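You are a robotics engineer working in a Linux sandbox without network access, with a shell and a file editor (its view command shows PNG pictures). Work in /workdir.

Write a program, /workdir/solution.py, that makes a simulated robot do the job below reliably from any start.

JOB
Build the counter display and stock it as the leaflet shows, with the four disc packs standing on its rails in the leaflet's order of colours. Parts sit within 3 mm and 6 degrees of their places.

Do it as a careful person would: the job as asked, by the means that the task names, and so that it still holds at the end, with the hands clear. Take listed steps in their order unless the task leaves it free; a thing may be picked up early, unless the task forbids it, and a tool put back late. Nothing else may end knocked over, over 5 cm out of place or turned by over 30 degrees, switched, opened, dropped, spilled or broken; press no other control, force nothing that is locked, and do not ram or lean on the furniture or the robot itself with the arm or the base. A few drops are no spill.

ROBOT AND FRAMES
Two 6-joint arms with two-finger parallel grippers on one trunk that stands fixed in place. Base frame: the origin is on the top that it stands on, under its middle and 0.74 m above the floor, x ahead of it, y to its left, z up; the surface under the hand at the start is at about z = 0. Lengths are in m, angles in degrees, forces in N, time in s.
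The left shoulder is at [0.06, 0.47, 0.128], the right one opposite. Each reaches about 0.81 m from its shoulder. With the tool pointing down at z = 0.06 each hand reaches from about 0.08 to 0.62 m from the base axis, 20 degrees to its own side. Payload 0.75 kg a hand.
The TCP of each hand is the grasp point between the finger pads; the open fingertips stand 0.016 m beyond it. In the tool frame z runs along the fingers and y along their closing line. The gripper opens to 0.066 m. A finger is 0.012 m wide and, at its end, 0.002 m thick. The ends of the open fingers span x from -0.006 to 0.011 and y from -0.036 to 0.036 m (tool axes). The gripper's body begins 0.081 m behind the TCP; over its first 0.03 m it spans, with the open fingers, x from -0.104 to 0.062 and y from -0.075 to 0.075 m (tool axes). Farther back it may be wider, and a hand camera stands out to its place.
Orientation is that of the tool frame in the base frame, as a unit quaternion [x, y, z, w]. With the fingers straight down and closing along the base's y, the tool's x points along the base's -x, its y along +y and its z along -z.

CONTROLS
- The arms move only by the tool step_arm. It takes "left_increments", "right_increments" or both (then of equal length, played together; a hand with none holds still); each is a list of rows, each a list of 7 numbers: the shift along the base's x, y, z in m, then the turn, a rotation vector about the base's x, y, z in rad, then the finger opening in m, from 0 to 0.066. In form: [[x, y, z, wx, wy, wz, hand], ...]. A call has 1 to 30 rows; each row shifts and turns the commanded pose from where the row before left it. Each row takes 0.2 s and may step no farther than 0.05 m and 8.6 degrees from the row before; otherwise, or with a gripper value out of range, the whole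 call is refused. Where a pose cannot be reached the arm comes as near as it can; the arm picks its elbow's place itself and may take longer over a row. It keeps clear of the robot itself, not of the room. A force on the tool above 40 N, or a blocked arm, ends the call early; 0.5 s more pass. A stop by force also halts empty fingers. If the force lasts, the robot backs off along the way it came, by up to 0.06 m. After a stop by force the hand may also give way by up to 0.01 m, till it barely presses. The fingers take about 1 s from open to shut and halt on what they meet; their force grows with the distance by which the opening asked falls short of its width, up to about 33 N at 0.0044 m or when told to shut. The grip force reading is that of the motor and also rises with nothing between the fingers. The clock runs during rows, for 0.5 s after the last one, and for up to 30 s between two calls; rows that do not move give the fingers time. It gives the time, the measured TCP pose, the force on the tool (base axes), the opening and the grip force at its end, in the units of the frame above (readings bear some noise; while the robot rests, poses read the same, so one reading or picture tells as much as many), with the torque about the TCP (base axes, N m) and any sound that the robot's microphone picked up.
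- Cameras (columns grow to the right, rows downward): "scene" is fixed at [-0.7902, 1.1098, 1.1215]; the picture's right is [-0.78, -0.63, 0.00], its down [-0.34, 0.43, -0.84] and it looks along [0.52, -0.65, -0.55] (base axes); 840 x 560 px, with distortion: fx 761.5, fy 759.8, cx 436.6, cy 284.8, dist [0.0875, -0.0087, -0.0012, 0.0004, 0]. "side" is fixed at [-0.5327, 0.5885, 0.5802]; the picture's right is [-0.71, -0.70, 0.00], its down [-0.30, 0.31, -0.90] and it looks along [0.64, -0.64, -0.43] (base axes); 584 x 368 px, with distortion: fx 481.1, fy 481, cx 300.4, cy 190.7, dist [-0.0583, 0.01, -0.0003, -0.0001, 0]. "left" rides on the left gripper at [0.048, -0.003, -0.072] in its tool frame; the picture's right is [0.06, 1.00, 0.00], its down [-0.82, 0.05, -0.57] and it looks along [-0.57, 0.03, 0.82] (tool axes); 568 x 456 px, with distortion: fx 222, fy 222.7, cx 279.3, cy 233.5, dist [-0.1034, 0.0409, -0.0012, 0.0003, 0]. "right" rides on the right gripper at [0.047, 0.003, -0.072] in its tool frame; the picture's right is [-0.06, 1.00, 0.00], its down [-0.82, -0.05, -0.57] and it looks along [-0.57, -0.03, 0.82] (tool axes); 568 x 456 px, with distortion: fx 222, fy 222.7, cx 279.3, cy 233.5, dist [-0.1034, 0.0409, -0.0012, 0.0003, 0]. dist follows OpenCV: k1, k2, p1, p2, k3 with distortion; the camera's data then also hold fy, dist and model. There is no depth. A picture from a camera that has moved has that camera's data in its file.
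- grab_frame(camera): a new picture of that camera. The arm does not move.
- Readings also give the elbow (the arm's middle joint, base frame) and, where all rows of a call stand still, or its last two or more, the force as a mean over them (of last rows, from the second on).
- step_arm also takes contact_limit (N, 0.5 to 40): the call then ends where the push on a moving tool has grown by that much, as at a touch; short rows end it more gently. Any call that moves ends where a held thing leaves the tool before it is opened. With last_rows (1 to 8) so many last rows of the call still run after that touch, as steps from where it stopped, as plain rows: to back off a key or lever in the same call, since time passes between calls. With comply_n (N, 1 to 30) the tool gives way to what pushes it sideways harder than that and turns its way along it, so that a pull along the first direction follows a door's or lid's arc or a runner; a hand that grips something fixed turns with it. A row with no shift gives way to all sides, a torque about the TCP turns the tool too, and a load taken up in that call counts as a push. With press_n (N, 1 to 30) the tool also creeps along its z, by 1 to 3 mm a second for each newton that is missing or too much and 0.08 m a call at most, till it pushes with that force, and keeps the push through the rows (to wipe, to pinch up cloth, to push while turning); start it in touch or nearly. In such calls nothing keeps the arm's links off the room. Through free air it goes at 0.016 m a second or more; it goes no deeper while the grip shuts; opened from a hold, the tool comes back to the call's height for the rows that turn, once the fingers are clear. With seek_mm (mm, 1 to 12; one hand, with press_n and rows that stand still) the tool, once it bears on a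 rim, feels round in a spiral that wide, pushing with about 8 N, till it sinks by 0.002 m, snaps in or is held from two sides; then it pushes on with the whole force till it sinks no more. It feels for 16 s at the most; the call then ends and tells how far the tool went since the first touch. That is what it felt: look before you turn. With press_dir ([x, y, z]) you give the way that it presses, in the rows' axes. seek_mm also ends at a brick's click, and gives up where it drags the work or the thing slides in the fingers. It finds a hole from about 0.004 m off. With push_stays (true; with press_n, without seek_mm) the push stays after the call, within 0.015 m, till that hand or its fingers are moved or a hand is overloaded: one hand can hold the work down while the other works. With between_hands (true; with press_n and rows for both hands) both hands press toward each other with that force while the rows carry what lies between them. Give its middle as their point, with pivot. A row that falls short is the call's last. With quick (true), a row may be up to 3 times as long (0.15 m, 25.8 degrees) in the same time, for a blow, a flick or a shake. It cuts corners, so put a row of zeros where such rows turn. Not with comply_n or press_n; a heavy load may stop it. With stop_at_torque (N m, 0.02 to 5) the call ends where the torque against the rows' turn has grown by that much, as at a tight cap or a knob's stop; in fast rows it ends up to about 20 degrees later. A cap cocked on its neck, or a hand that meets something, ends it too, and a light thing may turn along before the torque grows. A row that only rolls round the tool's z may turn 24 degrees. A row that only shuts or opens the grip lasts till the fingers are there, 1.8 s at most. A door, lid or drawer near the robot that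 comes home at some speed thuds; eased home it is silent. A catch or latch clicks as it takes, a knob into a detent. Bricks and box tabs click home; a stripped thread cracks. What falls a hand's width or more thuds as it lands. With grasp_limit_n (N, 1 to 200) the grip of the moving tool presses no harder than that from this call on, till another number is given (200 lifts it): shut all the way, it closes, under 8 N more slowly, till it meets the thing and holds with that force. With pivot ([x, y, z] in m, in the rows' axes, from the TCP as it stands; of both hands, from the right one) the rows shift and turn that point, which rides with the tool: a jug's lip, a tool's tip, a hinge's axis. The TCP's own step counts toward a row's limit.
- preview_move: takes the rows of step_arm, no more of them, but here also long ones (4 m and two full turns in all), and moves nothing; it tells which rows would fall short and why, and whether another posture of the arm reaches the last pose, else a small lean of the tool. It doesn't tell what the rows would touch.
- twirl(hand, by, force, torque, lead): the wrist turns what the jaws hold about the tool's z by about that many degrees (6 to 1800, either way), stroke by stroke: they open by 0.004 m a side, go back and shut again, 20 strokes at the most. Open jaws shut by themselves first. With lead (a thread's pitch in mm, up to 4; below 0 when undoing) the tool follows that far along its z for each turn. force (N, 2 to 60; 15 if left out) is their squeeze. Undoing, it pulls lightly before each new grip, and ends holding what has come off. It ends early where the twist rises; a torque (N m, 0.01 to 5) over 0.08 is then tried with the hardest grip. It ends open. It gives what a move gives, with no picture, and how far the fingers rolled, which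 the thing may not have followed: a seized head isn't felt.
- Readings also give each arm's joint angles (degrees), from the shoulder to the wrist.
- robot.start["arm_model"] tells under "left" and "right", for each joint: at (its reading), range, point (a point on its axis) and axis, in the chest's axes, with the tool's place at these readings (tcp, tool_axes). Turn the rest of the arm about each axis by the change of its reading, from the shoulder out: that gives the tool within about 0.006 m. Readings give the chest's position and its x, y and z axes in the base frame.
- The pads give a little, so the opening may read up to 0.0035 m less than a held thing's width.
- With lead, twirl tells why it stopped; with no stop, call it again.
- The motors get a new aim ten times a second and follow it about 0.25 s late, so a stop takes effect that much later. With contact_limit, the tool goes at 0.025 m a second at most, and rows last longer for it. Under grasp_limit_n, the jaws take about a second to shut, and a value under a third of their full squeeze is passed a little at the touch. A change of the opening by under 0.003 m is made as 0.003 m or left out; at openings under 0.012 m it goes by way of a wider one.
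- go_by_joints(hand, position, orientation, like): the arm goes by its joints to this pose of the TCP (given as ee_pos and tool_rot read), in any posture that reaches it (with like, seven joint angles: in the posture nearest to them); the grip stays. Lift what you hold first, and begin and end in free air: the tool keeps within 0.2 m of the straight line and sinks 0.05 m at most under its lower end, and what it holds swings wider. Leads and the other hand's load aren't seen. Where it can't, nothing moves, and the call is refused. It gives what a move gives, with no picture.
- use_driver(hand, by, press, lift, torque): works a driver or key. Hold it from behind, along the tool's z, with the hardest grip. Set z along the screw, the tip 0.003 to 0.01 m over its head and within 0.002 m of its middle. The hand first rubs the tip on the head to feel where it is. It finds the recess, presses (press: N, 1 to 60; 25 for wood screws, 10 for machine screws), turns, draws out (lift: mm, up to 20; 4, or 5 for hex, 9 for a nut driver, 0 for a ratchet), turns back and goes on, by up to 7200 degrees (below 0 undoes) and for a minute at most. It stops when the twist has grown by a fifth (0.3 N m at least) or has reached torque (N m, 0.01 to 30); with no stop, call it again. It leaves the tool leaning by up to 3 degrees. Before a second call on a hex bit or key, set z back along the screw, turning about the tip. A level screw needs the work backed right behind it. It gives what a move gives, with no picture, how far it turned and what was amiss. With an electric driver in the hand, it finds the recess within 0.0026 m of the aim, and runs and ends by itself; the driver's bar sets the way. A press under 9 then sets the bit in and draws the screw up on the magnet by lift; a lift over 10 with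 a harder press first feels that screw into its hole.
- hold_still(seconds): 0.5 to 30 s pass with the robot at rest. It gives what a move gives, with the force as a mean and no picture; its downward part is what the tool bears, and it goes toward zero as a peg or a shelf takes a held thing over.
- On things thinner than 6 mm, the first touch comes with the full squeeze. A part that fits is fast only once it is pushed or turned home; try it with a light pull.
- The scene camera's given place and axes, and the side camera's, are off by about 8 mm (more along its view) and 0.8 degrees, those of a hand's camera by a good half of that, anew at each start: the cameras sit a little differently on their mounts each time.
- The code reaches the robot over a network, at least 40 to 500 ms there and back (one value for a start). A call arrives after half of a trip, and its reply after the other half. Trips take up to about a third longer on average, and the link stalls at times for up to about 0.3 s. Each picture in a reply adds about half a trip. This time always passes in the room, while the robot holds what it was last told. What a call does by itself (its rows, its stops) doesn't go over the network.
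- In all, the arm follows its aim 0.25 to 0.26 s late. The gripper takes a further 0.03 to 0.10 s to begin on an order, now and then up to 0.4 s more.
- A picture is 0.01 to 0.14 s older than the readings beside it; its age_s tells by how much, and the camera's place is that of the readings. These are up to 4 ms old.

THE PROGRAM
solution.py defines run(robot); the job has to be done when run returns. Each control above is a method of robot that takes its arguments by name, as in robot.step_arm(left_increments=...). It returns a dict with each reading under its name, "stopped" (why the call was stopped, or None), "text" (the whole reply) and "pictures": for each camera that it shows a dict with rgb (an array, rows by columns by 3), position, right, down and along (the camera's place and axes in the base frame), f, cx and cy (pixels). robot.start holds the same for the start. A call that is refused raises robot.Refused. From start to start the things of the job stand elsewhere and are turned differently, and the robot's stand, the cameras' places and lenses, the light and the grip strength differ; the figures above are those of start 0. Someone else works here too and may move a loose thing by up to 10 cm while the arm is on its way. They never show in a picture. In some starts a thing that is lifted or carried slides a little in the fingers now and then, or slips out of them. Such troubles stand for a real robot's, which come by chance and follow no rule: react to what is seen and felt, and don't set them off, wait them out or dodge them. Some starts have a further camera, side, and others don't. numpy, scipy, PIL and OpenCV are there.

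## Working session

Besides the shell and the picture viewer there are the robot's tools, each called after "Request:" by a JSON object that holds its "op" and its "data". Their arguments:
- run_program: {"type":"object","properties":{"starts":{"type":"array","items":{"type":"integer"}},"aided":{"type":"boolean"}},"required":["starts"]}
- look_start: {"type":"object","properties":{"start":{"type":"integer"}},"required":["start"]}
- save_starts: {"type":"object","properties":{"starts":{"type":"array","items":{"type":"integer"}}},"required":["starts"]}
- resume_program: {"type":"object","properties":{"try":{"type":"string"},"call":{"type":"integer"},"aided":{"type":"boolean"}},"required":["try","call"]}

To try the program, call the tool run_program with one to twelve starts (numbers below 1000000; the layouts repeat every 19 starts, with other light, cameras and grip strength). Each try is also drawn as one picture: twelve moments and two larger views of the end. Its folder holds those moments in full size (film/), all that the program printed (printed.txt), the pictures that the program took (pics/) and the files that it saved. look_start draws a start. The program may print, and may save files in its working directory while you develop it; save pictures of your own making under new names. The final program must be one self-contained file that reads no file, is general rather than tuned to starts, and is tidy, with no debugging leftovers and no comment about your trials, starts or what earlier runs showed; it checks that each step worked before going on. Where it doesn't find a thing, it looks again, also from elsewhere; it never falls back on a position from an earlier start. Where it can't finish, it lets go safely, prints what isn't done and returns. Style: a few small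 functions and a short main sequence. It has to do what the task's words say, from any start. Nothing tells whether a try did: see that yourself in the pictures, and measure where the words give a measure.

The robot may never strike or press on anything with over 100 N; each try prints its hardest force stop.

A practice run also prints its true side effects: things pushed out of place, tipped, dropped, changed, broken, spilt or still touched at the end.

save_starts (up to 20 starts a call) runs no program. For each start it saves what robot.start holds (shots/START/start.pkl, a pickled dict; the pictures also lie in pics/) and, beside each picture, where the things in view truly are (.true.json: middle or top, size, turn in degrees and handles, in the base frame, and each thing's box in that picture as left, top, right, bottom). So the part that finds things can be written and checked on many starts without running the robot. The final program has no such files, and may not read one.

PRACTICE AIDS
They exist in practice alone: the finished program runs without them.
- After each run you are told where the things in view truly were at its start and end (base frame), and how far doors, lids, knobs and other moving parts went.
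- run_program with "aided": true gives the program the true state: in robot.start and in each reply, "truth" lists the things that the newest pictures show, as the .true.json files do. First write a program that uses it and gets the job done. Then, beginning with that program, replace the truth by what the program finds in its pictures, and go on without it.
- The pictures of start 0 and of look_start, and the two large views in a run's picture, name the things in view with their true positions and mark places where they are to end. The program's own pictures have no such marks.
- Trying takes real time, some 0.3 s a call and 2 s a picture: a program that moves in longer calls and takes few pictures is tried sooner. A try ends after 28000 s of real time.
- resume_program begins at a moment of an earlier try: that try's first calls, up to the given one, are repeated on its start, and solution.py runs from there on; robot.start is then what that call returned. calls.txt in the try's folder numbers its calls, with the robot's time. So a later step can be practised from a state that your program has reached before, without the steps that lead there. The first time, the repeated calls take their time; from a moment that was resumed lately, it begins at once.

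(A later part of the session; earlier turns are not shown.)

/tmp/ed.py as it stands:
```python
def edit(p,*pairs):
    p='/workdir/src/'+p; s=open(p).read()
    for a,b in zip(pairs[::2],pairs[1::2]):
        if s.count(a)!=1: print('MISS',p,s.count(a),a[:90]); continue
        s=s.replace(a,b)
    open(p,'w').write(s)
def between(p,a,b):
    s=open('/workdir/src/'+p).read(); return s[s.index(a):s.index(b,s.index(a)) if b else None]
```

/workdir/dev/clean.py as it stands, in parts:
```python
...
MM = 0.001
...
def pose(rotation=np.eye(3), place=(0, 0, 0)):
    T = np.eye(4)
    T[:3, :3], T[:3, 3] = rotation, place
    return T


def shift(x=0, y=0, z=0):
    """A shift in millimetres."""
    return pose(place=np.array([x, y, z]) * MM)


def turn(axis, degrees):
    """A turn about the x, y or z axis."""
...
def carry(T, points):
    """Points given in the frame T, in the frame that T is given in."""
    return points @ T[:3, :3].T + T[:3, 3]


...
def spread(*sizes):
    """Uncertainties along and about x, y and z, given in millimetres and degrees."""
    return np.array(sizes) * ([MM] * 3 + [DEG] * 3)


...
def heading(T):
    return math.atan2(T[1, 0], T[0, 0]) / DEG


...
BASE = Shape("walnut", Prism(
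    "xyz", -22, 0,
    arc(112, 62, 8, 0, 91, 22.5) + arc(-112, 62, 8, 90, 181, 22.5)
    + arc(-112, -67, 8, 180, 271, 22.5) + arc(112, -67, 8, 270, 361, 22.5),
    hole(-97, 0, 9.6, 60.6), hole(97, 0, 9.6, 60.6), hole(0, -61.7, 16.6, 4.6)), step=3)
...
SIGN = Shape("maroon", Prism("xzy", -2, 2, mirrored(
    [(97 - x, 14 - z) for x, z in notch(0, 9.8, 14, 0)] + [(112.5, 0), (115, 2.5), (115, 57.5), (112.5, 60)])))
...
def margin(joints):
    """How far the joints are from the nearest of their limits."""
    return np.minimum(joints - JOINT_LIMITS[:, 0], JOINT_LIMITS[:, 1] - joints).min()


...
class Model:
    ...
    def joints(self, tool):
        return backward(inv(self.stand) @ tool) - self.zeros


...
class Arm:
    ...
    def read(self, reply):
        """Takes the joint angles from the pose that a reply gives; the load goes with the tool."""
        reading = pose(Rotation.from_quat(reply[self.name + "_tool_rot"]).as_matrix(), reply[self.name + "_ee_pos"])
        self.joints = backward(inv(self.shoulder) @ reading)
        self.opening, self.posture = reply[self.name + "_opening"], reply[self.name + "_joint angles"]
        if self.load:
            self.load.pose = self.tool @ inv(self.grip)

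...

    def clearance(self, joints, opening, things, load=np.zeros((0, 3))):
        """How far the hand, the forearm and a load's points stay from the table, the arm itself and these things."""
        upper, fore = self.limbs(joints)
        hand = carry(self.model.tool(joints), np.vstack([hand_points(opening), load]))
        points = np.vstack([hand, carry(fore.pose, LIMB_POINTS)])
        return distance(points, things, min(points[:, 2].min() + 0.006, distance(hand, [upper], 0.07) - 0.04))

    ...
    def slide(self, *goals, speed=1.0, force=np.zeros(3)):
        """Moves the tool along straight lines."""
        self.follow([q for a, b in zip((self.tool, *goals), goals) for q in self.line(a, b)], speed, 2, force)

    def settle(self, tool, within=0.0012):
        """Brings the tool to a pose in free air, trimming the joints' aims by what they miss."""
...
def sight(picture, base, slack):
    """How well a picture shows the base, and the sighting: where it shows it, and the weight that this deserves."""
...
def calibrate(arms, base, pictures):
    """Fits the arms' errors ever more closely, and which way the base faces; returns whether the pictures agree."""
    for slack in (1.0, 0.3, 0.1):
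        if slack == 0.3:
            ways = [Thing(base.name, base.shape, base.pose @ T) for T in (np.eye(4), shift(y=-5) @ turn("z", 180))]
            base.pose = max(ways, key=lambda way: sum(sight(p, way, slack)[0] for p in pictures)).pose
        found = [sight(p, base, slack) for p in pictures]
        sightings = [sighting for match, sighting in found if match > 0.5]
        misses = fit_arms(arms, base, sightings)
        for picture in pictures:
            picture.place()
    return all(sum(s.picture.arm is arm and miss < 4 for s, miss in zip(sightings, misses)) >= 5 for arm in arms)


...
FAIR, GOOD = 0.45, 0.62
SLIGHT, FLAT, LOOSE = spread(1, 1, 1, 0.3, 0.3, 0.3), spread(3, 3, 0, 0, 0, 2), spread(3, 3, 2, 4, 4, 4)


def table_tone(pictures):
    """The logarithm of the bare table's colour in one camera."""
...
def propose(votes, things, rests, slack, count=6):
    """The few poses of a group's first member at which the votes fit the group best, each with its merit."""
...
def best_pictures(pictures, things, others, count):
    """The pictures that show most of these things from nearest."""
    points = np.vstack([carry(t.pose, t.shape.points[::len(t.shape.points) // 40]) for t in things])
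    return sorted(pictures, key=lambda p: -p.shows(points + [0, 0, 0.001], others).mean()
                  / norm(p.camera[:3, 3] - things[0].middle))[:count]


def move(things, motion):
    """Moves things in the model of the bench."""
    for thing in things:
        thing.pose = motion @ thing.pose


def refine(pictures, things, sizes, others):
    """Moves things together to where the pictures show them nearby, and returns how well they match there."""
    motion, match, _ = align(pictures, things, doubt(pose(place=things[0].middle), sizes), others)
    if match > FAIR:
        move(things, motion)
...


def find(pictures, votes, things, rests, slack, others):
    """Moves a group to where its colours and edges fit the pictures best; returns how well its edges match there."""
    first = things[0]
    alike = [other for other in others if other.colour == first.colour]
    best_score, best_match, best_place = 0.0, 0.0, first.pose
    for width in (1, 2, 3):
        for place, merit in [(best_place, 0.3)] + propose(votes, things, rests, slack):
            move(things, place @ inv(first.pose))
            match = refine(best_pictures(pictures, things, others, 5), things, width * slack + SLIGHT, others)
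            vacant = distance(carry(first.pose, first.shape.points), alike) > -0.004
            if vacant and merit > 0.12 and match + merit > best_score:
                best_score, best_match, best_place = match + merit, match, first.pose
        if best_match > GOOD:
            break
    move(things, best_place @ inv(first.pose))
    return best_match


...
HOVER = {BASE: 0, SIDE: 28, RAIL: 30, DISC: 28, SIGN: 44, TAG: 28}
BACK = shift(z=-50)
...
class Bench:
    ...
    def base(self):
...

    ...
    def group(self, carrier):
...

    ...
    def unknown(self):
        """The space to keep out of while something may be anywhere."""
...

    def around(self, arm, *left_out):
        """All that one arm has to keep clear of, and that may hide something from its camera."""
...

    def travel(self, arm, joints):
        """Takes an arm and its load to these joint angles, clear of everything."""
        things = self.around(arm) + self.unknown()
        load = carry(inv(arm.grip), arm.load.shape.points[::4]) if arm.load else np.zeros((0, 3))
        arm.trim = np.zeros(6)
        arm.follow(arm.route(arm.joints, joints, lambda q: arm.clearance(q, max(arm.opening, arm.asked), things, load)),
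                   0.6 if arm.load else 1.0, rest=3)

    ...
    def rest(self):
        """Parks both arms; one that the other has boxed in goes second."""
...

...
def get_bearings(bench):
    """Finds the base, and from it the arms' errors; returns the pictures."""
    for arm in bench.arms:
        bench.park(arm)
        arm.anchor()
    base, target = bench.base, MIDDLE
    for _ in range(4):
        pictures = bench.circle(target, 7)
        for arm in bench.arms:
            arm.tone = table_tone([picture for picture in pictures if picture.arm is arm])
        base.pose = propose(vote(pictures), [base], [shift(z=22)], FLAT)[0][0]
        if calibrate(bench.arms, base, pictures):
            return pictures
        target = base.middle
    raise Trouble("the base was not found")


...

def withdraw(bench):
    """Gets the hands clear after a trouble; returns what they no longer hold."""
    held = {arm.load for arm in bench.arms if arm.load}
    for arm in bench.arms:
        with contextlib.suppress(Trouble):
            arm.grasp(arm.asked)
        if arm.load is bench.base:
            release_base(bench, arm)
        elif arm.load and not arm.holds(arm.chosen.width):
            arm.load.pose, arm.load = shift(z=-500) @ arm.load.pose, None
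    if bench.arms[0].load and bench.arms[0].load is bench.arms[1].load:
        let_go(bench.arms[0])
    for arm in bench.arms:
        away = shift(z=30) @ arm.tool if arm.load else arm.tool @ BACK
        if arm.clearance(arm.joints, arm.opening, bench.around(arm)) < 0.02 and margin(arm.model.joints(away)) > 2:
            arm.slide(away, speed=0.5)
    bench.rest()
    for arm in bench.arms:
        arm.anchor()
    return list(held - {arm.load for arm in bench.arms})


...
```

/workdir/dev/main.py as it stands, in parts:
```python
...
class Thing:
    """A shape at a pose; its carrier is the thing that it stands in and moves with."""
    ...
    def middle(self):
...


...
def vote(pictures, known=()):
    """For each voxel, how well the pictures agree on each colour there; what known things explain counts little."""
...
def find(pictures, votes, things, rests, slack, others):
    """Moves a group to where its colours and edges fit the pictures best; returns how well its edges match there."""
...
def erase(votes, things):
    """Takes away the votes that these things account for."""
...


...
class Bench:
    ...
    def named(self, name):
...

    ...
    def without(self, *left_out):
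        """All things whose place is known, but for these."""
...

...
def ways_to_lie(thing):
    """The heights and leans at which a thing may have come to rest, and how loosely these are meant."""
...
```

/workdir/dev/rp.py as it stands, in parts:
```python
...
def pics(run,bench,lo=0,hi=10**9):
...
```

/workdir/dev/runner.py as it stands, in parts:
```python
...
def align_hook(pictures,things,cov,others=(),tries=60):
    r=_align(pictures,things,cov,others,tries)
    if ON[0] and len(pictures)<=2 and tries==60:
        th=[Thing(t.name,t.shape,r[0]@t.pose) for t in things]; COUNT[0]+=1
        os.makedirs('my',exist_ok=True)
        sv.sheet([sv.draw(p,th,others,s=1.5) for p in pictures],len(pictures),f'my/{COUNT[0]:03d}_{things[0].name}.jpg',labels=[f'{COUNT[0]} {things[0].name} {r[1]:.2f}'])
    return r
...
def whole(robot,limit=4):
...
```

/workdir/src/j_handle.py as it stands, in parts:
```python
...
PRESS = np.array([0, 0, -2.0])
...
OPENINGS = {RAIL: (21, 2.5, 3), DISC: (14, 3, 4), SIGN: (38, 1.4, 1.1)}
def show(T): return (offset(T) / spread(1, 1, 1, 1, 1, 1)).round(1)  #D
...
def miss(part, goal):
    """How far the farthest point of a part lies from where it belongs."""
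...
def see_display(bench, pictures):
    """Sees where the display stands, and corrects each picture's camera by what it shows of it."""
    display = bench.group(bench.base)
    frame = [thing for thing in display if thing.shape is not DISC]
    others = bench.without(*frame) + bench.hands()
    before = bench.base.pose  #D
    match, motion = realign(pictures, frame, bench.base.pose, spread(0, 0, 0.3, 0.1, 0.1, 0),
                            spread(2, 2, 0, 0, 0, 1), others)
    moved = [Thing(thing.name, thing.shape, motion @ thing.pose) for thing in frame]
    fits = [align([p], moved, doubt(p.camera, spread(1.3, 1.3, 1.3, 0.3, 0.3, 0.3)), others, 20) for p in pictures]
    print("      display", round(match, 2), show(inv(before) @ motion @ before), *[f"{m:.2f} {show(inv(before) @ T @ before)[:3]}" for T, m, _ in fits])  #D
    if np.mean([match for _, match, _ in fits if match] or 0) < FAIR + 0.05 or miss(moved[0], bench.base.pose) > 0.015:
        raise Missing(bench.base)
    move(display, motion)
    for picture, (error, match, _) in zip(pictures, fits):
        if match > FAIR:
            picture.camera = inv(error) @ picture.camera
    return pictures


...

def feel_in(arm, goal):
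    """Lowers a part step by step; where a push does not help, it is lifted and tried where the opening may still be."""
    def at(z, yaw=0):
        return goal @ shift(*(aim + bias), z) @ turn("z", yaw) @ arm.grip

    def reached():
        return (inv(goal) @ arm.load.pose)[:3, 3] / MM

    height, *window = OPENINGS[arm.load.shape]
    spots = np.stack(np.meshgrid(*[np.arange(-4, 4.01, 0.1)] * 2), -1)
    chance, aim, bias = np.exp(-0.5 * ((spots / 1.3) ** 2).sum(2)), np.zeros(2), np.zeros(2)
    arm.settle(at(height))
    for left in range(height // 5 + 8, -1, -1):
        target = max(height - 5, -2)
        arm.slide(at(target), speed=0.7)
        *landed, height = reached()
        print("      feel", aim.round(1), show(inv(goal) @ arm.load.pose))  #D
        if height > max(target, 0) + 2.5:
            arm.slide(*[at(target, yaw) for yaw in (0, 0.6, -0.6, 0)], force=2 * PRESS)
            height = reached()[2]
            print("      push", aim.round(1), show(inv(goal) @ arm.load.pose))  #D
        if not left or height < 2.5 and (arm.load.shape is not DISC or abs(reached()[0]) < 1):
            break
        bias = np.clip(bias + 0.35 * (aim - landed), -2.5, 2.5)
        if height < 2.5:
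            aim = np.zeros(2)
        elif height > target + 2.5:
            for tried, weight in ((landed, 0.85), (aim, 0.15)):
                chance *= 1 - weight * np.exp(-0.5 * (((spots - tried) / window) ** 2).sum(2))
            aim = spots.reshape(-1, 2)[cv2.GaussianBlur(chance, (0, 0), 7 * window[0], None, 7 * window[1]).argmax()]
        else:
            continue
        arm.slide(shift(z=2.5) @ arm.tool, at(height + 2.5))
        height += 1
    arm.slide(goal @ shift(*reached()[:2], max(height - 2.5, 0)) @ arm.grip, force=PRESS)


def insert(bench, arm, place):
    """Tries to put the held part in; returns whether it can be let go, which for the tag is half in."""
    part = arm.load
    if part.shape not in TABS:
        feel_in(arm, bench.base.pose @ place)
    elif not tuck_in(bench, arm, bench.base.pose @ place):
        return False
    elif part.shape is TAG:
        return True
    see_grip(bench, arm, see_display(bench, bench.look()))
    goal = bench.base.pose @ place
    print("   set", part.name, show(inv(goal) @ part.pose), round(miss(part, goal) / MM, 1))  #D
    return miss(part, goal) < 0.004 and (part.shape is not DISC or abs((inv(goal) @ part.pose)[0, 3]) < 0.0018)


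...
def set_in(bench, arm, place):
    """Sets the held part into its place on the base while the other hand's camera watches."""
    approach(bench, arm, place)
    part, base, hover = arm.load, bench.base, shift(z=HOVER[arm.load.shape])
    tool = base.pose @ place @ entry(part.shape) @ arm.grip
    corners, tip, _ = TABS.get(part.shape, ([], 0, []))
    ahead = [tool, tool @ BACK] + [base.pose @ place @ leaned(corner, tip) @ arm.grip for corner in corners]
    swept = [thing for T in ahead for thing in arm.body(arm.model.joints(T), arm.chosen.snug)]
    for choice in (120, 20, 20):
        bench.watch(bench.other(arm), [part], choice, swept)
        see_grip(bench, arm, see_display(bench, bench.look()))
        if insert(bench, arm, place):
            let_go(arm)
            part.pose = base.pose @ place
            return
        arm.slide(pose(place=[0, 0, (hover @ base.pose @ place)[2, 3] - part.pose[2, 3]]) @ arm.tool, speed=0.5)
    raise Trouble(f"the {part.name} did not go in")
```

```bash
cd /workdir && python3 - <<'EOF'
import sys; sys.path.insert(0,'/tmp')
from ed import *
edit('j_handle.py',between('j_handle.py','def feel_in','def insert'),'''def feel_in(arm, goal):
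    """Lowers a part step by step; where a push does not help, it is lifted and tried where the opening may still be."""
    def at(z, yaw=0):
        return goal @ shift(*(aim + bias), z) @ turn("z", yaw) @ arm.grip

    def reached():
        return (inv(goal) @ arm.load.pose)[:3, 3] / MM

    height, *window = OPENINGS[arm.load.shape]
    spots = np.stack(np.meshgrid(*[np.arange(-4, 4.01, 0.1)] * 2), -1)
    chance, aim, bias, lag, bumps = np.exp(-0.5 * ((spots / 1.3) ** 2).sum(2)), np.zeros(2), np.zeros(2), 0, 0
    arm.settle(at(height))
    for left in range(height // 5 + 8, -1, -1):
        target = max(height - 5, -2)
        arm.slide(at(target - lag), speed=0.7)
        *landed, height = reached()
        print("      feel", aim.round(1), show(inv(goal) @ arm.load.pose), round(lag, 1))  #D
        bias = np.clip(bias + 0.35 * (aim - landed), -2.5, 2.5)
        lag = np.clip(lag + 0.5 * (height - max(target, 0)), 0, 4)
        if height > max(target, 0) + 2.5:
            arm.slide(*[at(target - lag, yaw) for yaw in (0, 0.6, -0.6, 0)], force=PRESS)
            height = reached()[2]
            print("      push", aim.round(1), show(inv(goal) @ arm.load.pose))  #D
        bumped = height > max(target, 0) + 2.5
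        bumps += bumped
        if not left or bumps > 3 or height < 2.5 and abs(reached()[0]) < 1:
            break
        if bumped:
            for tried, weight in ((landed, 0.85), (aim, 0.15)):
                chance *= 1 - weight * np.exp(-0.5 * (((spots - tried) / window) ** 2).sum(2))
            aim = spots.reshape(-1, 2)[cv2.GaussianBlur(chance, (0, 0), 7 * window[0], None, 7 * window[1]).argmax()]
        elif height < 2.5:
            aim = np.zeros(2)
        else:
            continue
        arm.slide(shift(z=2.5) @ arm.tool, at(height + 2.5))
        height += 1
    arm.slide(goal @ shift(*reached()[:2], max(height - 2.5, 0)) @ arm.grip, force=PRESS)


''',
'''    if np.mean([match for _, match, _ in fits if match] or 0) < FAIR + 0.05 or miss(moved[0], bench.base.pose) > 0.015:
''','''    if max(match for _, match, _ in fits) < FAIR + 0.05 or miss(moved[0], bench.base.pose) > 0.015:
''',
'''    part, base, hover = arm.load, bench.base, shift(z=HOVER[arm.load.shape])
''','''    part, base, hover = arm.load, bench.base, HOVER[arm.load.shape]
''',
'''        arm.slide(pose(place=[0, 0, (hover @ base.pose @ place)[2, 3] - part.pose[2, 3]]) @ arm.tool, speed=0.5)
''','''        level = min(miss(part, base.pose @ place) / MM, hover)  # A part that is lifted askew takes others with it.
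        arm.slide(*[shift(z=z) @ base.pose @ place @ arm.grip for z in (level, hover)], speed=0.5)
''')
edit('k_job.py','''    for arm in bench.arms:
        away = shift(z=30) @ arm.tool if arm.load else arm.tool @ BACK
        if arm.clearance(arm.joints, arm.opening, bench.around(arm)) < 0.02 and margin(arm.model.joints(away)) > 2:
            arm.slide(away, speed=0.5)
    bench.rest()
''','''    for arm in bench.arms:
        back_off(bench, arm)
    bench.rest()
''','''def withdraw(bench):''','''def back_off(bench, arm):
    """Lifts a hand with a load, or draws an empty one back along its fingers, until it is in the clear."""
    for _ in range(4 if arm.load else 1):
        away = shift(z=25) @ arm.tool if arm.load else arm.tool @ BACK
        if arm.clearance(arm.joints, arm.opening, bench.around(arm)) < 0.02 and margin(arm.model.joints(away)) > 2:
            arm.slide(away, speed=0.5)


def withdraw(bench):''')
edit('e_arm.py','''    def clearance(self, joints, opening, things, load=np.zeros((0, 3))):
''','''    def cargo(self):
        """Points on the load, in the tool frame."""
        return carry(inv(self.grip), self.load.shape.points[::4]) if self.load else np.zeros((0, 3))

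    def clearance(self, joints, opening, things, load=np.zeros((0, 3))):
''')
edit('i_bench.py','''        things = self.around(arm) + self.unknown()
        load = carry(inv(arm.grip), arm.load.shape.points[::4]) if arm.load else np.zeros((0, 3))
        arm.trim = np.zeros(6)
''','''        things, load, arm.trim = self.around(arm) + self.unknown(), arm.cargo(), np.zeros(6)
''')
edit('k_job.py','''        if arm.clearance(arm.joints, arm.opening, bench.around(arm)) < 0.02 and margin(arm.model.joints(away)) > 2:
''','''        gap = arm.clearance(arm.joints, arm.opening, bench.around(arm), arm.cargo())
        if gap < 0.02 and margin(arm.model.joints(away)) > 2:
''')
EOF
sh dev/build.sh; awk 'length>120' dev/clean.py
cat > dev/t41.py <<'EOF'
"""How well do the pictures of a search tell which way the base faces?"""
from rp import *
from t17 import load
import re
ON[0]=False; M.print=lambda *a,**k: None
for run in ('041_start109','041_start99','041_start102','041_start107','040_start103','040_start99'):
    txt=open(f'/workdir/runs/{run}/debug.txt').read()
    for m in re.finditer(r'CHECKPOINT (\d+) trouble\nTROUBLE \d+ (\d+) (.*)\n   found base \w+ ([\d.]+) [\d.]+ \[(.*)\]',txt):
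        call=int(m.group(1)); bench,_=load(run,call); P=pics(run,bench,call,call+60)[:10 if len(bench.free)==2 or run=='041_start109' else 5]
        if any(a.load is bench.base for a in bench.arms): P=P[:10]
        G=bench.group(bench.base); truth={'041_start109':-25,'041_start99':-101,'040_start99':-101,'041_start102':-79,'041_start107':-3}.get(run,heading(bench.base.pose))
        mid=np.array(m.group(5).split(),float); out=[]
        for flip in (0,180):
            place=shift(*mid[:2]/MM,22)@turn('z',truth+flip)@shift(y=2.5); move(G,place@inv(bench.base.pose))
            for _ in range(2): match=refine(best_pictures(P,G,[],5),G,FLAT+SLIGHT,[])
            each=[sight(p,bench.base,0.1)[0] for p in P]
            out+=[round(match,3),round(np.mean(each),3)]
        print(run,call,len(G),len(P),out)
EOF
cd dev && python3 t41.py
```

```text
041_start109 104 1 10 [np.float64(0.855), np.float64(0.861), np.float64(0.787), np.float64(0.796)]
041_start99 96 1 5 [np.float64(0.753), np.float64(0.82), np.float64(0.698), np.float64(0.778)]
041_start99 366 6 5 [np.float64(0.665), np.float64(0.594), np.float64(0.293), np.float64(0.566)]
041_start102 144 2 5 [np.float64(0.71), np.float64(0.717), np.float64(0.419), np.float64(0.675)]
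041_start102 358 7 5 [np.float64(0.634), np.float64(0.56), np.float64(0.29), np.float64(0.536)]
041_start102 468 9 5 [np.float64(0.603), np.float64(0.562), np.float64(0.305), np.float64(0.54)]
041_start107 172 3 5 [np.float64(0.725), np.float64(0.66), np.float64(0.376), np.float64(0.624)]
041_start107 320 6 5 [np.float64(0.615), np.float64(0.569), np.float64(0.279), np.float64(0.55)]
041_start107 419 8 5 [np.float64(0.637), np.float64(0.58), np.float64(0.258), np.float64(0.568)]
041_start107 524 10 5 [np.float64(0.697), np.float64(0.603), np.float64(0.334), np.float64(0.575)]
040_start103 209 4 5 [np.float64(0.602), np.float64(0.575), np.float64(0.227), np.float64(0.519)]
040_start103 376 8 5 [np.float64(0.577), np.float64(0.552), np.float64(0.17), np.float64(0.216)]
040_start103 493 10 10 [np.float64(0.627), np.float64(0.6), np.float64(0.244), np.float64(0.579)]
040_start99 94 1 5 [np.float64(0.749), np.float64(0.785), np.float64(0.699), np.float64(0.728)]
040_start99 357 6 5 [np.float64(0.548), np.float64(0.569), np.float64(0.269), np.float64(0.541)]
```

```bash
cd /workdir && python3 - <<'EOF'
import sys; sys.path.insert(0,'/tmp')
from ed import *
edit('g_find.py','''        for place, merit in [(best_place, 0.3)] + propose(votes, things, rests, slack):
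            move(things, place @ inv(first.pose))
''','''        places = [(best_place, 0.3)] + propose(votes, things, rests, slack)
        for (place, merit), way in itertools.product(places, WAYS_ROUND.get(first.shape, [np.eye(4)])):
            move(things, place @ way @ inv(first.pose))
''','''SLIGHT, FLAT, LOOSE = spread(1, 1, 1, 0.3, 0.3, 0.3), spread(3, 3, 0, 0, 0, 2), spread(3, 3, 2, 4, 4, 4)
''','''SLIGHT, FLAT, LOOSE = spread(1, 1, 1, 0.3, 0.3, 0.3), spread(3, 3, 0, 0, 0, 2), spread(3, 3, 2, 4, 4, 4)
# Poses of a thing that only its slots or notches tell apart.
WAYS_ROUND = {BASE: [np.eye(4), shift(y=-5) @ turn("z", 180)], SIGN: [np.eye(4), shift(z=60) @ turn("y", 180)]}
''')
edit('f_calib.py','''for T in (np.eye(4), shift(y=-5) @ turn("z", 180))]''','''for T in WAYS_ROUND[BASE]]''')
EOF
sh dev/build.sh; awk 'length>120' dev/clean.py; cat dev/t27.py; grep -l "DROP.*sign" runs/*/debug.txt runs/*/printed.txt; grep -h -A8 "DROP.*sign" runs/*/debug.txt | cut -c1-140
```

```text
from rp import *
from t17 import load
import sys
CASES={'78':('036_start78',633,(0.294,0.207,0.021)),'79':('036_start79',300,(0,0,0)),'78p':('036_start78',291,(0.381,0.014,0.032)),'78s':('036_start78',552,(0.205,0.158,0.029)),'53':('030_start53',92,(0.478,0.145,0.082)),'54':('030_start54',207,(0.298,-0.204,0.039)),'55':('030_start55',196,(0.297,-0.2,0.033)),'55b':('030_start55',315,(0.288,-0.264,0.014)),'56':('030_start56',233,(0.232,-0.216,0.033)),
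 '54s':('030_start54',90,(0.354,0.274,0.082)),'55s':('030_start55',91,(0.398,0.161,0.087)),'56s':('030_start56',90,(0.291,0.043,0.005)),'46':('028_start46',495,(0.277,0.268,0.002)),'51':('027_start51',230,(0.289,-0.322,0.027))}
for key in (sys.argv[1:] if __name__=="__main__" else []):
    run,call,true=CASES[key]
    bench,thing=load(run,call); part=thing or [a.load for a in bench.arms if a.load][0]
    for a in bench.arms: a.load=None
    P=pics(run,bench,call)[:10]; part.carrier=None; bench.lost=[[part]]; t=time.time()
    votes=vote(P,bench.without(*bench.fixed)); erase(votes,bench.without())
    print(key,true); votes=votes*(norm(CENTRES[:, :2] - part.middle[:2], axis=1, keepdims=True)<0.25)
    for k in range(2):
        part.pose=shift(z=-500)@part.pose
        find(P,votes,[part],*ways_to_lie(part),bench.without(*bench.fixed))
    print('  ',round(time.time()-t),'s',flush=True)
    sv.sheet([sv.crop(p,[part],bench.without(*bench.fixed),260) for p in P],10,f'/workdir/v/f_{key}.png')
runs/036_start77/debug.txt
runs/036_start78/debug.txt
runs/036_start80/debug.txt
runs/040_start106/debug.txt
runs/036_start77/printed.txt
runs/036_start78/printed.txt
runs/036_start80/printed.txt
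runs/040_start106/printed.txt
DROP 416 sign [0.249 0.234 0.162]
  ! 417 None ['heard: thud']
Looking again, as the sign slipped out of the fingers.
CHECKPOINT 418 trouble
TROUBLE 418 8 the sign slipped out of the fingers
   found sign maroon 0.86 0.53 [0.202 0.227 0.011]
sign  0.13 left 0.49 grip 133 right 0.94 grip 2 HANDOVER 26 58
   pick sign 0.92 [-0.5  0.7 -0.3  0.1 -0.1  0.2]
   pick sign 0.93 [-0.6  0.9 -0.3  0.3 -0.1  0.2]
--
DROP 550 sign [0.205 0.158 0.161]
  ! 551 None ['heard: thud']
Looking again, as the sign slipped out of the fingers.
CHECKPOINT 552 trouble
TROUBLE 552 8 the sign slipped out of the fingers
   found sign maroon 0.75 0.38 [0.205 0.158 0.029]
sign  0.89 left 0.94 grip 2 left 0.94 grip 2  70 52
   pick sign 0.84 [ 3.4  0.1  0.1 -0.1 -0.1 -0.2]
   pick sign 0.91 [ 3.7  3.1  0.1  2.8 -0.4 -0.2]
--
DROP 466 sign [0.348 0.232 0.198]
  ! 467 None ['heard: thud']
Looking again, as the sign slipped out of the fingers.
CHECKPOINT 468 trouble
TROUBLE 468 8 the sign slipped out of the fingers
   found sign maroon 0.73 0.42 [0.349 0.234 0.05 ]
sign  0.76 left 0.87 grip 8 left 0.87 grip 8  60 42
   pick sign 0.8 [ 1.6 -0.   0.1 -0.  -0.  -0. ]
   pick sign 0.8 [ 1.6 -0.   0.1 -0.   0.1 -0. ]
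--
DROP 462 sign [0.233 0.295 0.148]
  ! 463 None ['heard: thud']
Looking again, as the sign slipped out of the fingers.
CHECKPOINT 464 trouble
TROUBLE 464 8 the sign slipped out of the fingers
   found sign maroon 0.74 0.43 [0.254 0.317 0.013]
      display 0.7 [ 0.1 -1.2  0.1 -0.   0.  -0. ] 0.71 [ 0.1 -0.1 -0.1] 0.72 [0.1 0.2 0.3]
   inspected pack 0.78 [-1.7  0.1  0.1 -0.4  0.3  0. ] 1.9
   inspected pack 0.85 [-0.5  0.1  0.2  0.4  0.1  0.2] 0.6
```

```bash
cd /workdir/dev && cat > t42.py <<'EOF'
from rp import *
from t17 import load
ON[0]=False
for run,call in (('036_start77',418),('036_start78',552),('036_start80',468),('040_start106',464)):
    bench,thing=load(run,call); part=bench.named('sign')[0]
    for a in bench.arms: a.load=None
    P=pics(run,bench,call,call+60)[:10]; part.carrier=None; bench.lost=[[part]]
    votes=vote(P,bench.without(*bench.fixed)); erase(votes,bench.without())
    votes=votes*(norm(CENTRES[:, :2] - part.middle[:2], axis=1, keepdims=True)<0.25); others=bench.without(*bench.fixed)
    for k in range(3):
        part.pose=shift(z=-500)@part.pose
        find(P,votes,[part],*ways_to_lie(part),others); up=part.pose[:3,2].round(2)
        t=Thing('sign',SIGN,part.pose@WAYS_ROUND[SIGN][1]); print('      up',up,'other way',round(refine(best_pictures(P,[t],others,5),[t],LOOSE,others),2))
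EOF
python3 t42.py
```

```text
   found sign maroon 0.86 0.48 [0.202 0.227 0.011]
      up [-0.88 -0.36 -0.3 ] other way 0.75
   found sign maroon 0.86 0.52 [0.202 0.227 0.011]
      up [-0.88 -0.36 -0.3 ] other way 0.75
   found sign maroon 0.86 0.53 [0.202 0.227 0.011]
      up [-0.88 -0.36 -0.3 ] other way 0.76
   found sign maroon 0.74 0.39 [0.205 0.158 0.029]
      up [ 0.   -0.01  1.  ] other way 0.68
   found sign maroon 0.74 0.37 [0.205 0.158 0.029]
      up [ 0.   -0.01  1.  ] other way 0.68
   found sign maroon 0.75 0.4 [0.205 0.158 0.029]
      up [ 0.   -0.01  1.  ] other way 0.68
   found sign maroon 0.78 0.43 [0.349 0.234 0.051]
      up [0.   0.01 1.  ] other way 0.65
   found sign maroon 0.78 0.4 [0.349 0.234 0.051]
      up [0.   0.01 1.  ] other way 0.65
   found sign maroon 0.78 0.42 [0.349 0.233 0.051]
      up [0.   0.01 1.  ] other way 0.66
   found sign maroon 0.75 0.45 [0.254 0.317 0.013]
      up [-0.93  0.27  0.26] other way 0.65
   found sign maroon 0.75 0.48 [0.254 0.317 0.013]
      up [-0.93  0.27  0.25] other way 0.64
   found sign maroon 0.76 0.45 [0.254 0.317 0.013]
      up [-0.93  0.27  0.25] other way 0.65
```

```bash
cd /workdir && sed -i 's/if ON\[0\] and len(pictures)<=2 and tries==60:/if ON[0] and 0<len(pictures)<=2 and tries==60:/' dev/runner.py && cat > solution.py <<'EOF'
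import sys; sys.path.insert(0,'/workdir/dev')
from runner import *
def run(robot):
    whole(robot,limit=5)
EOF
df -h /workdir | tail -1; du -sh runs
```

```text
/dev/vda        252G  8.7G   73G  11% /
6.6G	runs
```

Request:
{"op": "run_program", "data": {"starts": [109,110,96,83,111,112]}}

```text
start 109: the program ran to its end; ended at 1414 s after 509 calls; force stops 0; side effects: none; picture: runs/042_start109/film.png
truly, at the start (base frame, m): display base middle [0.338, 0.004, 0.011], turned -11.0 degrees; display side middle [0.392, 0.26, 0.069], turned -97.0 degrees; display side middle [0.385, 0.205, 0.069], turned -97.0 degrees; price tag middle [0.374, 0.154, 0.025], turned -97.0 degrees; header sign middle [0.23, 0.239, 0.035], turned -84.0 degrees; beaded rail middle [0.208, -0.22, 0.019], turned -86.0 degrees; beaded rail middle [0.26, -0.216, 0.019], turned -86.0 degrees; disc pack middle [0.347, -0.475, 0.035], turned 36.0 degrees; disc pack middle [0.361, -0.238, 0.035], turned 175.0 degrees; disc pack middle [0.536, -0.304, 0.035], turned -158.0 degrees; disc pack middle [0.556, -0.454, 0.035], turned -125.0 degrees; parts rack middle [0.38, 0.206, 0.01], turned -97.0 degrees; pack rest middle [0.413, -0.26, 0.007], turned -92.0 degrees; sign rest middle [0.23, 0.239, 0.008], turned -84.0 degrees; rail rest middle [0.233, -0.218, 0.011], turned -86.0 degrees; leaflet middle [0.605, 0.019, 0.133], turned -85.0 degrees
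truly, at the end (base frame, m): display base middle [0.173, 0.062, 0.011], turned -41.0 degrees; display side middle [0.251, 0.005, 0.071], turned -41.0 degrees; display side middle [0.104, 0.131, 0.071], turned -41.0 degrees; price tag middle [0.134, 0.017, 0.027], turned -41.0 degrees; header sign middle [0.207, 0.102, 0.13], turned 139.0 degrees; beaded rail middle [0.184, 0.075, 0.042], turned -41.0 degrees; beaded rail middle [0.152, 0.038, 0.042], turned -41.0 degrees; disc pack middle [0.12, 0.098, 0.073], turned -41.0 degrees; disc pack middle [0.152, 0.071, 0.073], turned -41.0 degrees; disc pack middle [0.185, 0.042, 0.073], turned -41.0 degrees; disc pack middle [0.215, 0.016, 0.073], turned 139.0 degrees; sign rest middle [0.228, 0.239, 0.008], turned -84.0 degrees; rail rest middle [0.233, -0.218, 0.011], turned -86.0 degrees; pack rest middle [0.413, -0.26, 0.007], turned -92.0 degrees; parts rack middle [0.38, 0.208, 0.01], turned -97.0 degrees; clamp bar middle [0.265, -0.72, 0.016], turned -90.0 degrees
DONE 217

start 110: the program ran to its end; ended at 1440 s after 490 calls; force stops 0; side effects: none; picture: runs/042_start110/film.png
truly, at the start (base frame, m): display base middle [0.375, 0.032, 0.011], turned -92.0 degrees; display side middle [0.408, 0.315, 0.069], turned -101.0 degrees; display side middle [0.397, 0.261, 0.069], turned -101.0 degrees; price tag middle [0.382, 0.211, 0.025], turned -101.0 degrees; header sign middle [0.205, 0.207, 0.035], turned -65.0 degrees; beaded rail middle [0.257, -0.25, 0.019], turned -99.0 degrees; beaded rail middle [0.308, -0.258, 0.019], turned -99.0 degrees; disc pack middle [0.236, -0.034, 0.035], turned 140.0 degrees; disc pack middle [0.536, -0.43, 0.035], turned -70.0 degrees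; disc pack middle [0.155, -0.125, 0.035], turned -28.0 degrees; disc pack middle [0.556, -0.159, 0.035], turned 170.0 degrees; parts rack middle [0.392, 0.262, 0.01], turned -101.0 degrees; sign rest middle [0.205, 0.207, 0.008], turned -65.0 degrees; rail rest middle [0.282, -0.254, 0.011], turned -99.0 degrees; leaflet middle [0.606, 0.114, 0.133], turned -93.0 degrees; pack rest middle [0.42, -0.245, 0.007], turned -90.0 degrees
truly, at the end (base frame, m): display base middle [0.374, 0.038, 0.011], turned -92.0 degrees; display side middle [0.386, 0.134, 0.071], turned -92.0 degrees; display side middle [0.378, -0.06, 0.071], turned -92.0 degrees; price tag middle [0.315, 0.04, 0.027], turned -92.0 degrees; header sign middle [0.427, 0.036, 0.13], turned 88.0 degrees; beaded rail middle [0.391, 0.038, 0.042], turned 88.0 degrees; beaded rail middle [0.342, 0.04, 0.042], turned -92.0 degrees; disc pack middle [0.369, 0.1, 0.073], turned -92.0 degrees; disc pack middle [0.368, 0.06, 0.073], turned 88.0 degrees; disc pack middle [0.366, 0.019, 0.073], turned 88.0 degrees; disc pack middle [0.364, -0.023, 0.073], turned -92.0 degrees; rail rest middle [0.283, -0.254, 0.011], turned -99.0 degrees; sign rest middle [0.205, 0.207, 0.008], turned -65.0 degrees; parts rack middle [0.393, 0.266, 0.01], turned -101.0 degrees; clamp bar middle [0.265, -0.67, 0.016], turned -90.0 degrees; punch carrier middle [0.16, -0.67, 0.017], turned -90.0 degrees
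DONE 167

start 96: the program ran to its end; ended at 1447 s after 482 calls; force stops 0; side effects: none; picture: runs/042_start96/film.png
truly, at the start (base frame, m): display base middle [0.259, 0.025, 0.011], turned -150.0 degrees; display side middle [0.365, 0.308, 0.069], turned -96.0 degrees; display side middle [0.359, 0.253, 0.069], turned -96.0 degrees; price tag middle [0.349, 0.202, 0.025], turned -96.0 degrees; header sign middle [0.236, 0.276, 0.035], turned -68.0 degrees; beaded rail middle [0.222, -0.29, 0.019], turned -88.0 degrees; beaded rail middle [0.274, -0.288, 0.019], turned -88.0 degrees; disc pack middle [0.144, -0.235, 0.035], turned 148.0 degrees; disc pack middle [0.557, -0.246, 0.035], turned 27.0 degrees; disc pack middle [0.455, -0.377, 0.035], turned -99.0 degrees; disc pack middle [0.374, -0.215, 0.04], turned -87.0 degrees; pack rest middle [0.376, -0.242, 0.007], turned -87.0 degrees; leaflet middle [0.548, 0.022, 0.133], turned -88.0 degrees; rail rest middle [0.247, -0.289, 0.011], turned -88.0 degrees; parts rack middle [0.354, 0.254, 0.01], turned -96.0 degrees; sign rest middle [0.236, 0.276, 0.008], turned -68.0 degrees
truly, at the end (base frame, m): display base middle [0.258, 0.025, 0.011], turned -150.0 degrees; display side middle [0.346, 0.067, 0.071], turned -150.0 degrees; display side middle [0.178, -0.03, 0.071], turned -150.0 degrees; price tag middle [0.229, 0.076, 0.027], turned -150.0 degrees; header sign middle [0.284, -0.021, 0.13], turned 30.0 degrees; beaded rail middle [0.266, 0.01, 0.042], turned -150.0 degrees; beaded rail middle [0.242, 0.053, 0.042], turned -150.0 degrees; disc pack middle [0.307, 0.062, 0.073], turned -150.0 degrees; disc pack middle [0.273, 0.042, 0.073], turned -150.0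 degrees; disc pack middle [0.237, 0.021, 0.073], turned -150.0 degrees; disc pack middle [0.2, 0.001, 0.073], turned -150.0 degrees; rail rest middle [0.249, -0.289, 0.011], turned -88.0 degrees; sign rest middle [0.236, 0.276, 0.008], turned -68.0 degrees; parts rack middle [0.354, 0.254, 0.01], turned -96.0 degrees; pack rest middle [0.375, -0.242, 0.007], turned -87.0 degrees; clamp bar middle [0.215, -0.67, 0.016], turned -90.0 degrees
DONE 178

start 83: the program ran to its end; ended at 1350 s after 476 calls; force stops 0; side effects: none; picture: runs/042_start83/film.png
truly, at the start (base frame, m): display base middle [0.288, 0.023, 0.011], turned -79.0 degrees; display side middle [0.381, 0.321, 0.069], turned -103.0 degrees; display side middle [0.369, 0.267, 0.069], turned -103.0 degrees; price tag middle [0.353, 0.218, 0.025], turned -103.0 degrees; header sign middle [0.213, 0.33, 0.035], turned -77.0 degrees; beaded rail middle [0.226, -0.29, 0.019], turned -95.0 degrees; beaded rail middle [0.278, -0.294, 0.019], turned -95.0 degrees; disc pack middle [0.449, -0.369, 0.035], turned -87.0 degrees; disc pack middle [0.462, -0.296, 0.035], turned 0.0 degrees; disc pack middle [0.111, -0.076, 0.035], turned 24.0 degrees; disc pack middle [0.421, -0.047, 0.035], turned -2.0 degrees; parts rack middle [0.364, 0.268, 0.01], turned -103.0 degrees; pack rest middle [0.37, -0.245, 0.007], turned -90.0 degrees; leaflet middle [0.569, -0.001, 0.133], turned -92.0 degrees; rail rest middle [0.252, -0.292, 0.011], turned -95.0 degrees; sign rest middle [0.213, 0.33, 0.008], turned -77.0 degrees
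truly, at the end (base frame, m): display base middle [0.286, 0.024, 0.011], turned -79.0 degrees; display side middle [0.276, 0.121, 0.071], turned -79.0 degrees; display side middle [0.312, -0.07, 0.071], turned -79.0 degrees; price tag middle [0.228, 0.013, 0.027], turned -79.0 degrees; header sign middle [0.338, 0.034, 0.13], turned -79.0 degrees; beaded rail middle [0.303, 0.027, 0.042], turned 101.0 degrees; beaded rail middle [0.255, 0.017, 0.042], turned 101.0 degrees; disc pack middle [0.267, 0.085, 0.073], turned 101.0 degrees; disc pack middle [0.276, 0.041, 0.073], turned -79.0 degrees; disc pack middle [0.283, 0.002, 0.073], turned 101.0 degrees; disc pack middle [0.291, -0.039, 0.073], turned -79.0 degrees; sign rest middle [0.212, 0.33, 0.008], turned -78.0 degrees; rail rest middle [0.252, -0.292, 0.011], turned -95.0 degrees; parts rack middle [0.364, 0.267, 0.01], turned -103.0 degrees; pack rest middle [0.37, -0.245, 0.007], turned -90.0 degrees; clamp bar middle [0.215, -0.67, 0.016], turned -90.0 degrees
DONE 179

start 111: the program ran to its end; ended at 1795 s after 617 calls; force stops 0; side effects: none; picture: runs/042_start111/film.png
truly, at the start (base frame, m): display base middle [0.347, -0.043, 0.011], turned -88.0 degrees; display side middle [0.41, 0.273, 0.069], turned -85.0 degrees; display side middle [0.414, 0.218, 0.069], turned -85.0 degrees; price tag middle [0.414, 0.166, 0.025], turned -85.0 degrees; header sign middle [0.291, 0.262, 0.035], turned -107.0 degrees; beaded rail middle [0.268, -0.31, 0.019], turned -95.0 degrees; beaded rail middle [0.32, -0.314, 0.019], turned -95.0 degrees; disc pack middle [0.468, -0.089, 0.035], turned 26.0 degrees; disc pack middle [0.163, -0.033, 0.035], turned 164.0 degrees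; disc pack middle [0.488, -0.29, 0.035], turned 5.0 degrees; disc pack middle [0.574, -0.36, 0.035], turned 65.0 degrees; parts rack middle [0.409, 0.218, 0.01], turned -85.0 degrees; sign rest middle [0.291, 0.262, 0.008], turned -107.0 degrees; rail rest middle [0.293, -0.312, 0.011], turned -95.0 degrees; pack rest middle [0.42, -0.295, 0.007], turned -90.0 degrees; leaflet middle [0.619, -0.03, 0.133], turned -90.0 degrees
truly, at the end (base frame, m): display base middle [0.347, -0.044, 0.011], turned -87.0 degrees; display side middle [0.35, 0.054, 0.071], turned -87.0 degrees; display side middle [0.359, -0.14, 0.071], turned -87.0 degrees; price tag middle [0.287, -0.046, 0.027], turned -87.0 degrees; header sign middle [0.4, -0.041, 0.13], turned -87.0 degrees; beaded rail middle [0.364, -0.042, 0.042], turned 93.0 degrees; beaded rail middle [0.315, -0.044, 0.042], turned -87.0 degrees; disc pack middle [0.336, 0.018, 0.073], turned 93.0 degrees; disc pack middle [0.338, -0.023, 0.073], turned -87.0 degrees; disc pack middle [0.34, -0.065, 0.073], turned -87.0 degrees; disc pack middle [0.342, -0.105, 0.073], turned -87.0 degrees; rail rest middle [0.295, -0.312, 0.011], turned -94.0 degrees; sign rest middle [0.291, 0.263, 0.008], turned -106.0 degrees; pack rest middle [0.42, -0.295, 0.007], turned -90.0 degrees; parts rack middle [0.408, 0.219, 0.01], turned -86.0 degrees; clamp bar middle [0.265, -0.72, 0.016], turned -90.0 degrees
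TROUBLE 492 8 the sign did not go in
DONE 191

start 112: the program ran to its end; ended at 1488 s after 493 calls; force stops 0; side effects: none; picture: runs/042_start112/film.png
truly, at the start (base frame, m): display base middle [0.308, -0.034, 0.011], turned -94.0 degrees; display side middle [0.401, 0.262, 0.069], turned -72.0 degrees; display side middle [0.418, 0.21, 0.069], turned -72.0 degrees; price tag middle [0.43, 0.159, 0.025], turned -72.0 degrees; header sign middle [0.189, 0.226, 0.035], turned -58.0 degrees; beaded rail middle [0.275, -0.307, 0.019], turned -82.0 degrees; beaded rail middle [0.326, -0.3, 0.019], turned -82.0 degrees; disc pack middle [0.098, -0.133, 0.035], turned -136.0 degrees; disc pack middle [0.438, -0.127, 0.035], turned 170.0 degrees; disc pack middle [0.537, -0.365, 0.035], turned 157.0 degrees; disc pack middle [0.055, -0.268, 0.035], turned 13.0 degrees; pack rest middle [0.42, -0.295, 0.007], turned -90.0 degrees; rail rest middle [0.3, -0.303, 0.011], turned -82.0 degrees; parts rack middle [0.413, 0.208, 0.01], turned -72.0 degrees; leaflet middle [0.598, 0.007, 0.133], turned -90.0 degrees; sign rest middle [0.189, 0.226, 0.008], turned -58.0 degrees
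truly, at the end (base frame, m): display base middle [0.307, -0.036, 0.011], turned -94.0 degrees; display side middle [0.309, -0.133, 0.071], turned -94.0 degrees; display side middle [0.321, 0.061, 0.071], turned -94.0 degrees; price tag middle [0.248, -0.032, 0.027], turned -94.0 degrees; header sign middle [0.36, -0.039, 0.13], turned 86.0 degrees; beaded rail middle [0.325, -0.036, 0.042], turned -94.0 degrees; beaded rail middle [0.276, -0.033, 0.042], turned -94.0 degrees; disc pack middle [0.304, 0.027, 0.073], turned -94.0 degrees; disc pack middle [0.302, -0.013, 0.073], turned -94.0 degrees; disc pack middle [0.299, -0.054, 0.073], turned -94.0 degrees; disc pack middle [0.296, -0.096, 0.073], turned 86.0 degrees; rail rest middle [0.301, -0.303, 0.011], turned -82.0 degrees; sign rest middle [0.191, 0.227, 0.008], turned -59.0 degrees; pack rest middle [0.42, -0.295, 0.007], turned -90.0 degrees; parts rack middle [0.412, 0.21, 0.01], turned -72.0 degrees; clamp bar middle [0.265, -0.72, 0.016], turned -90.0 degrees
DONE 197
```

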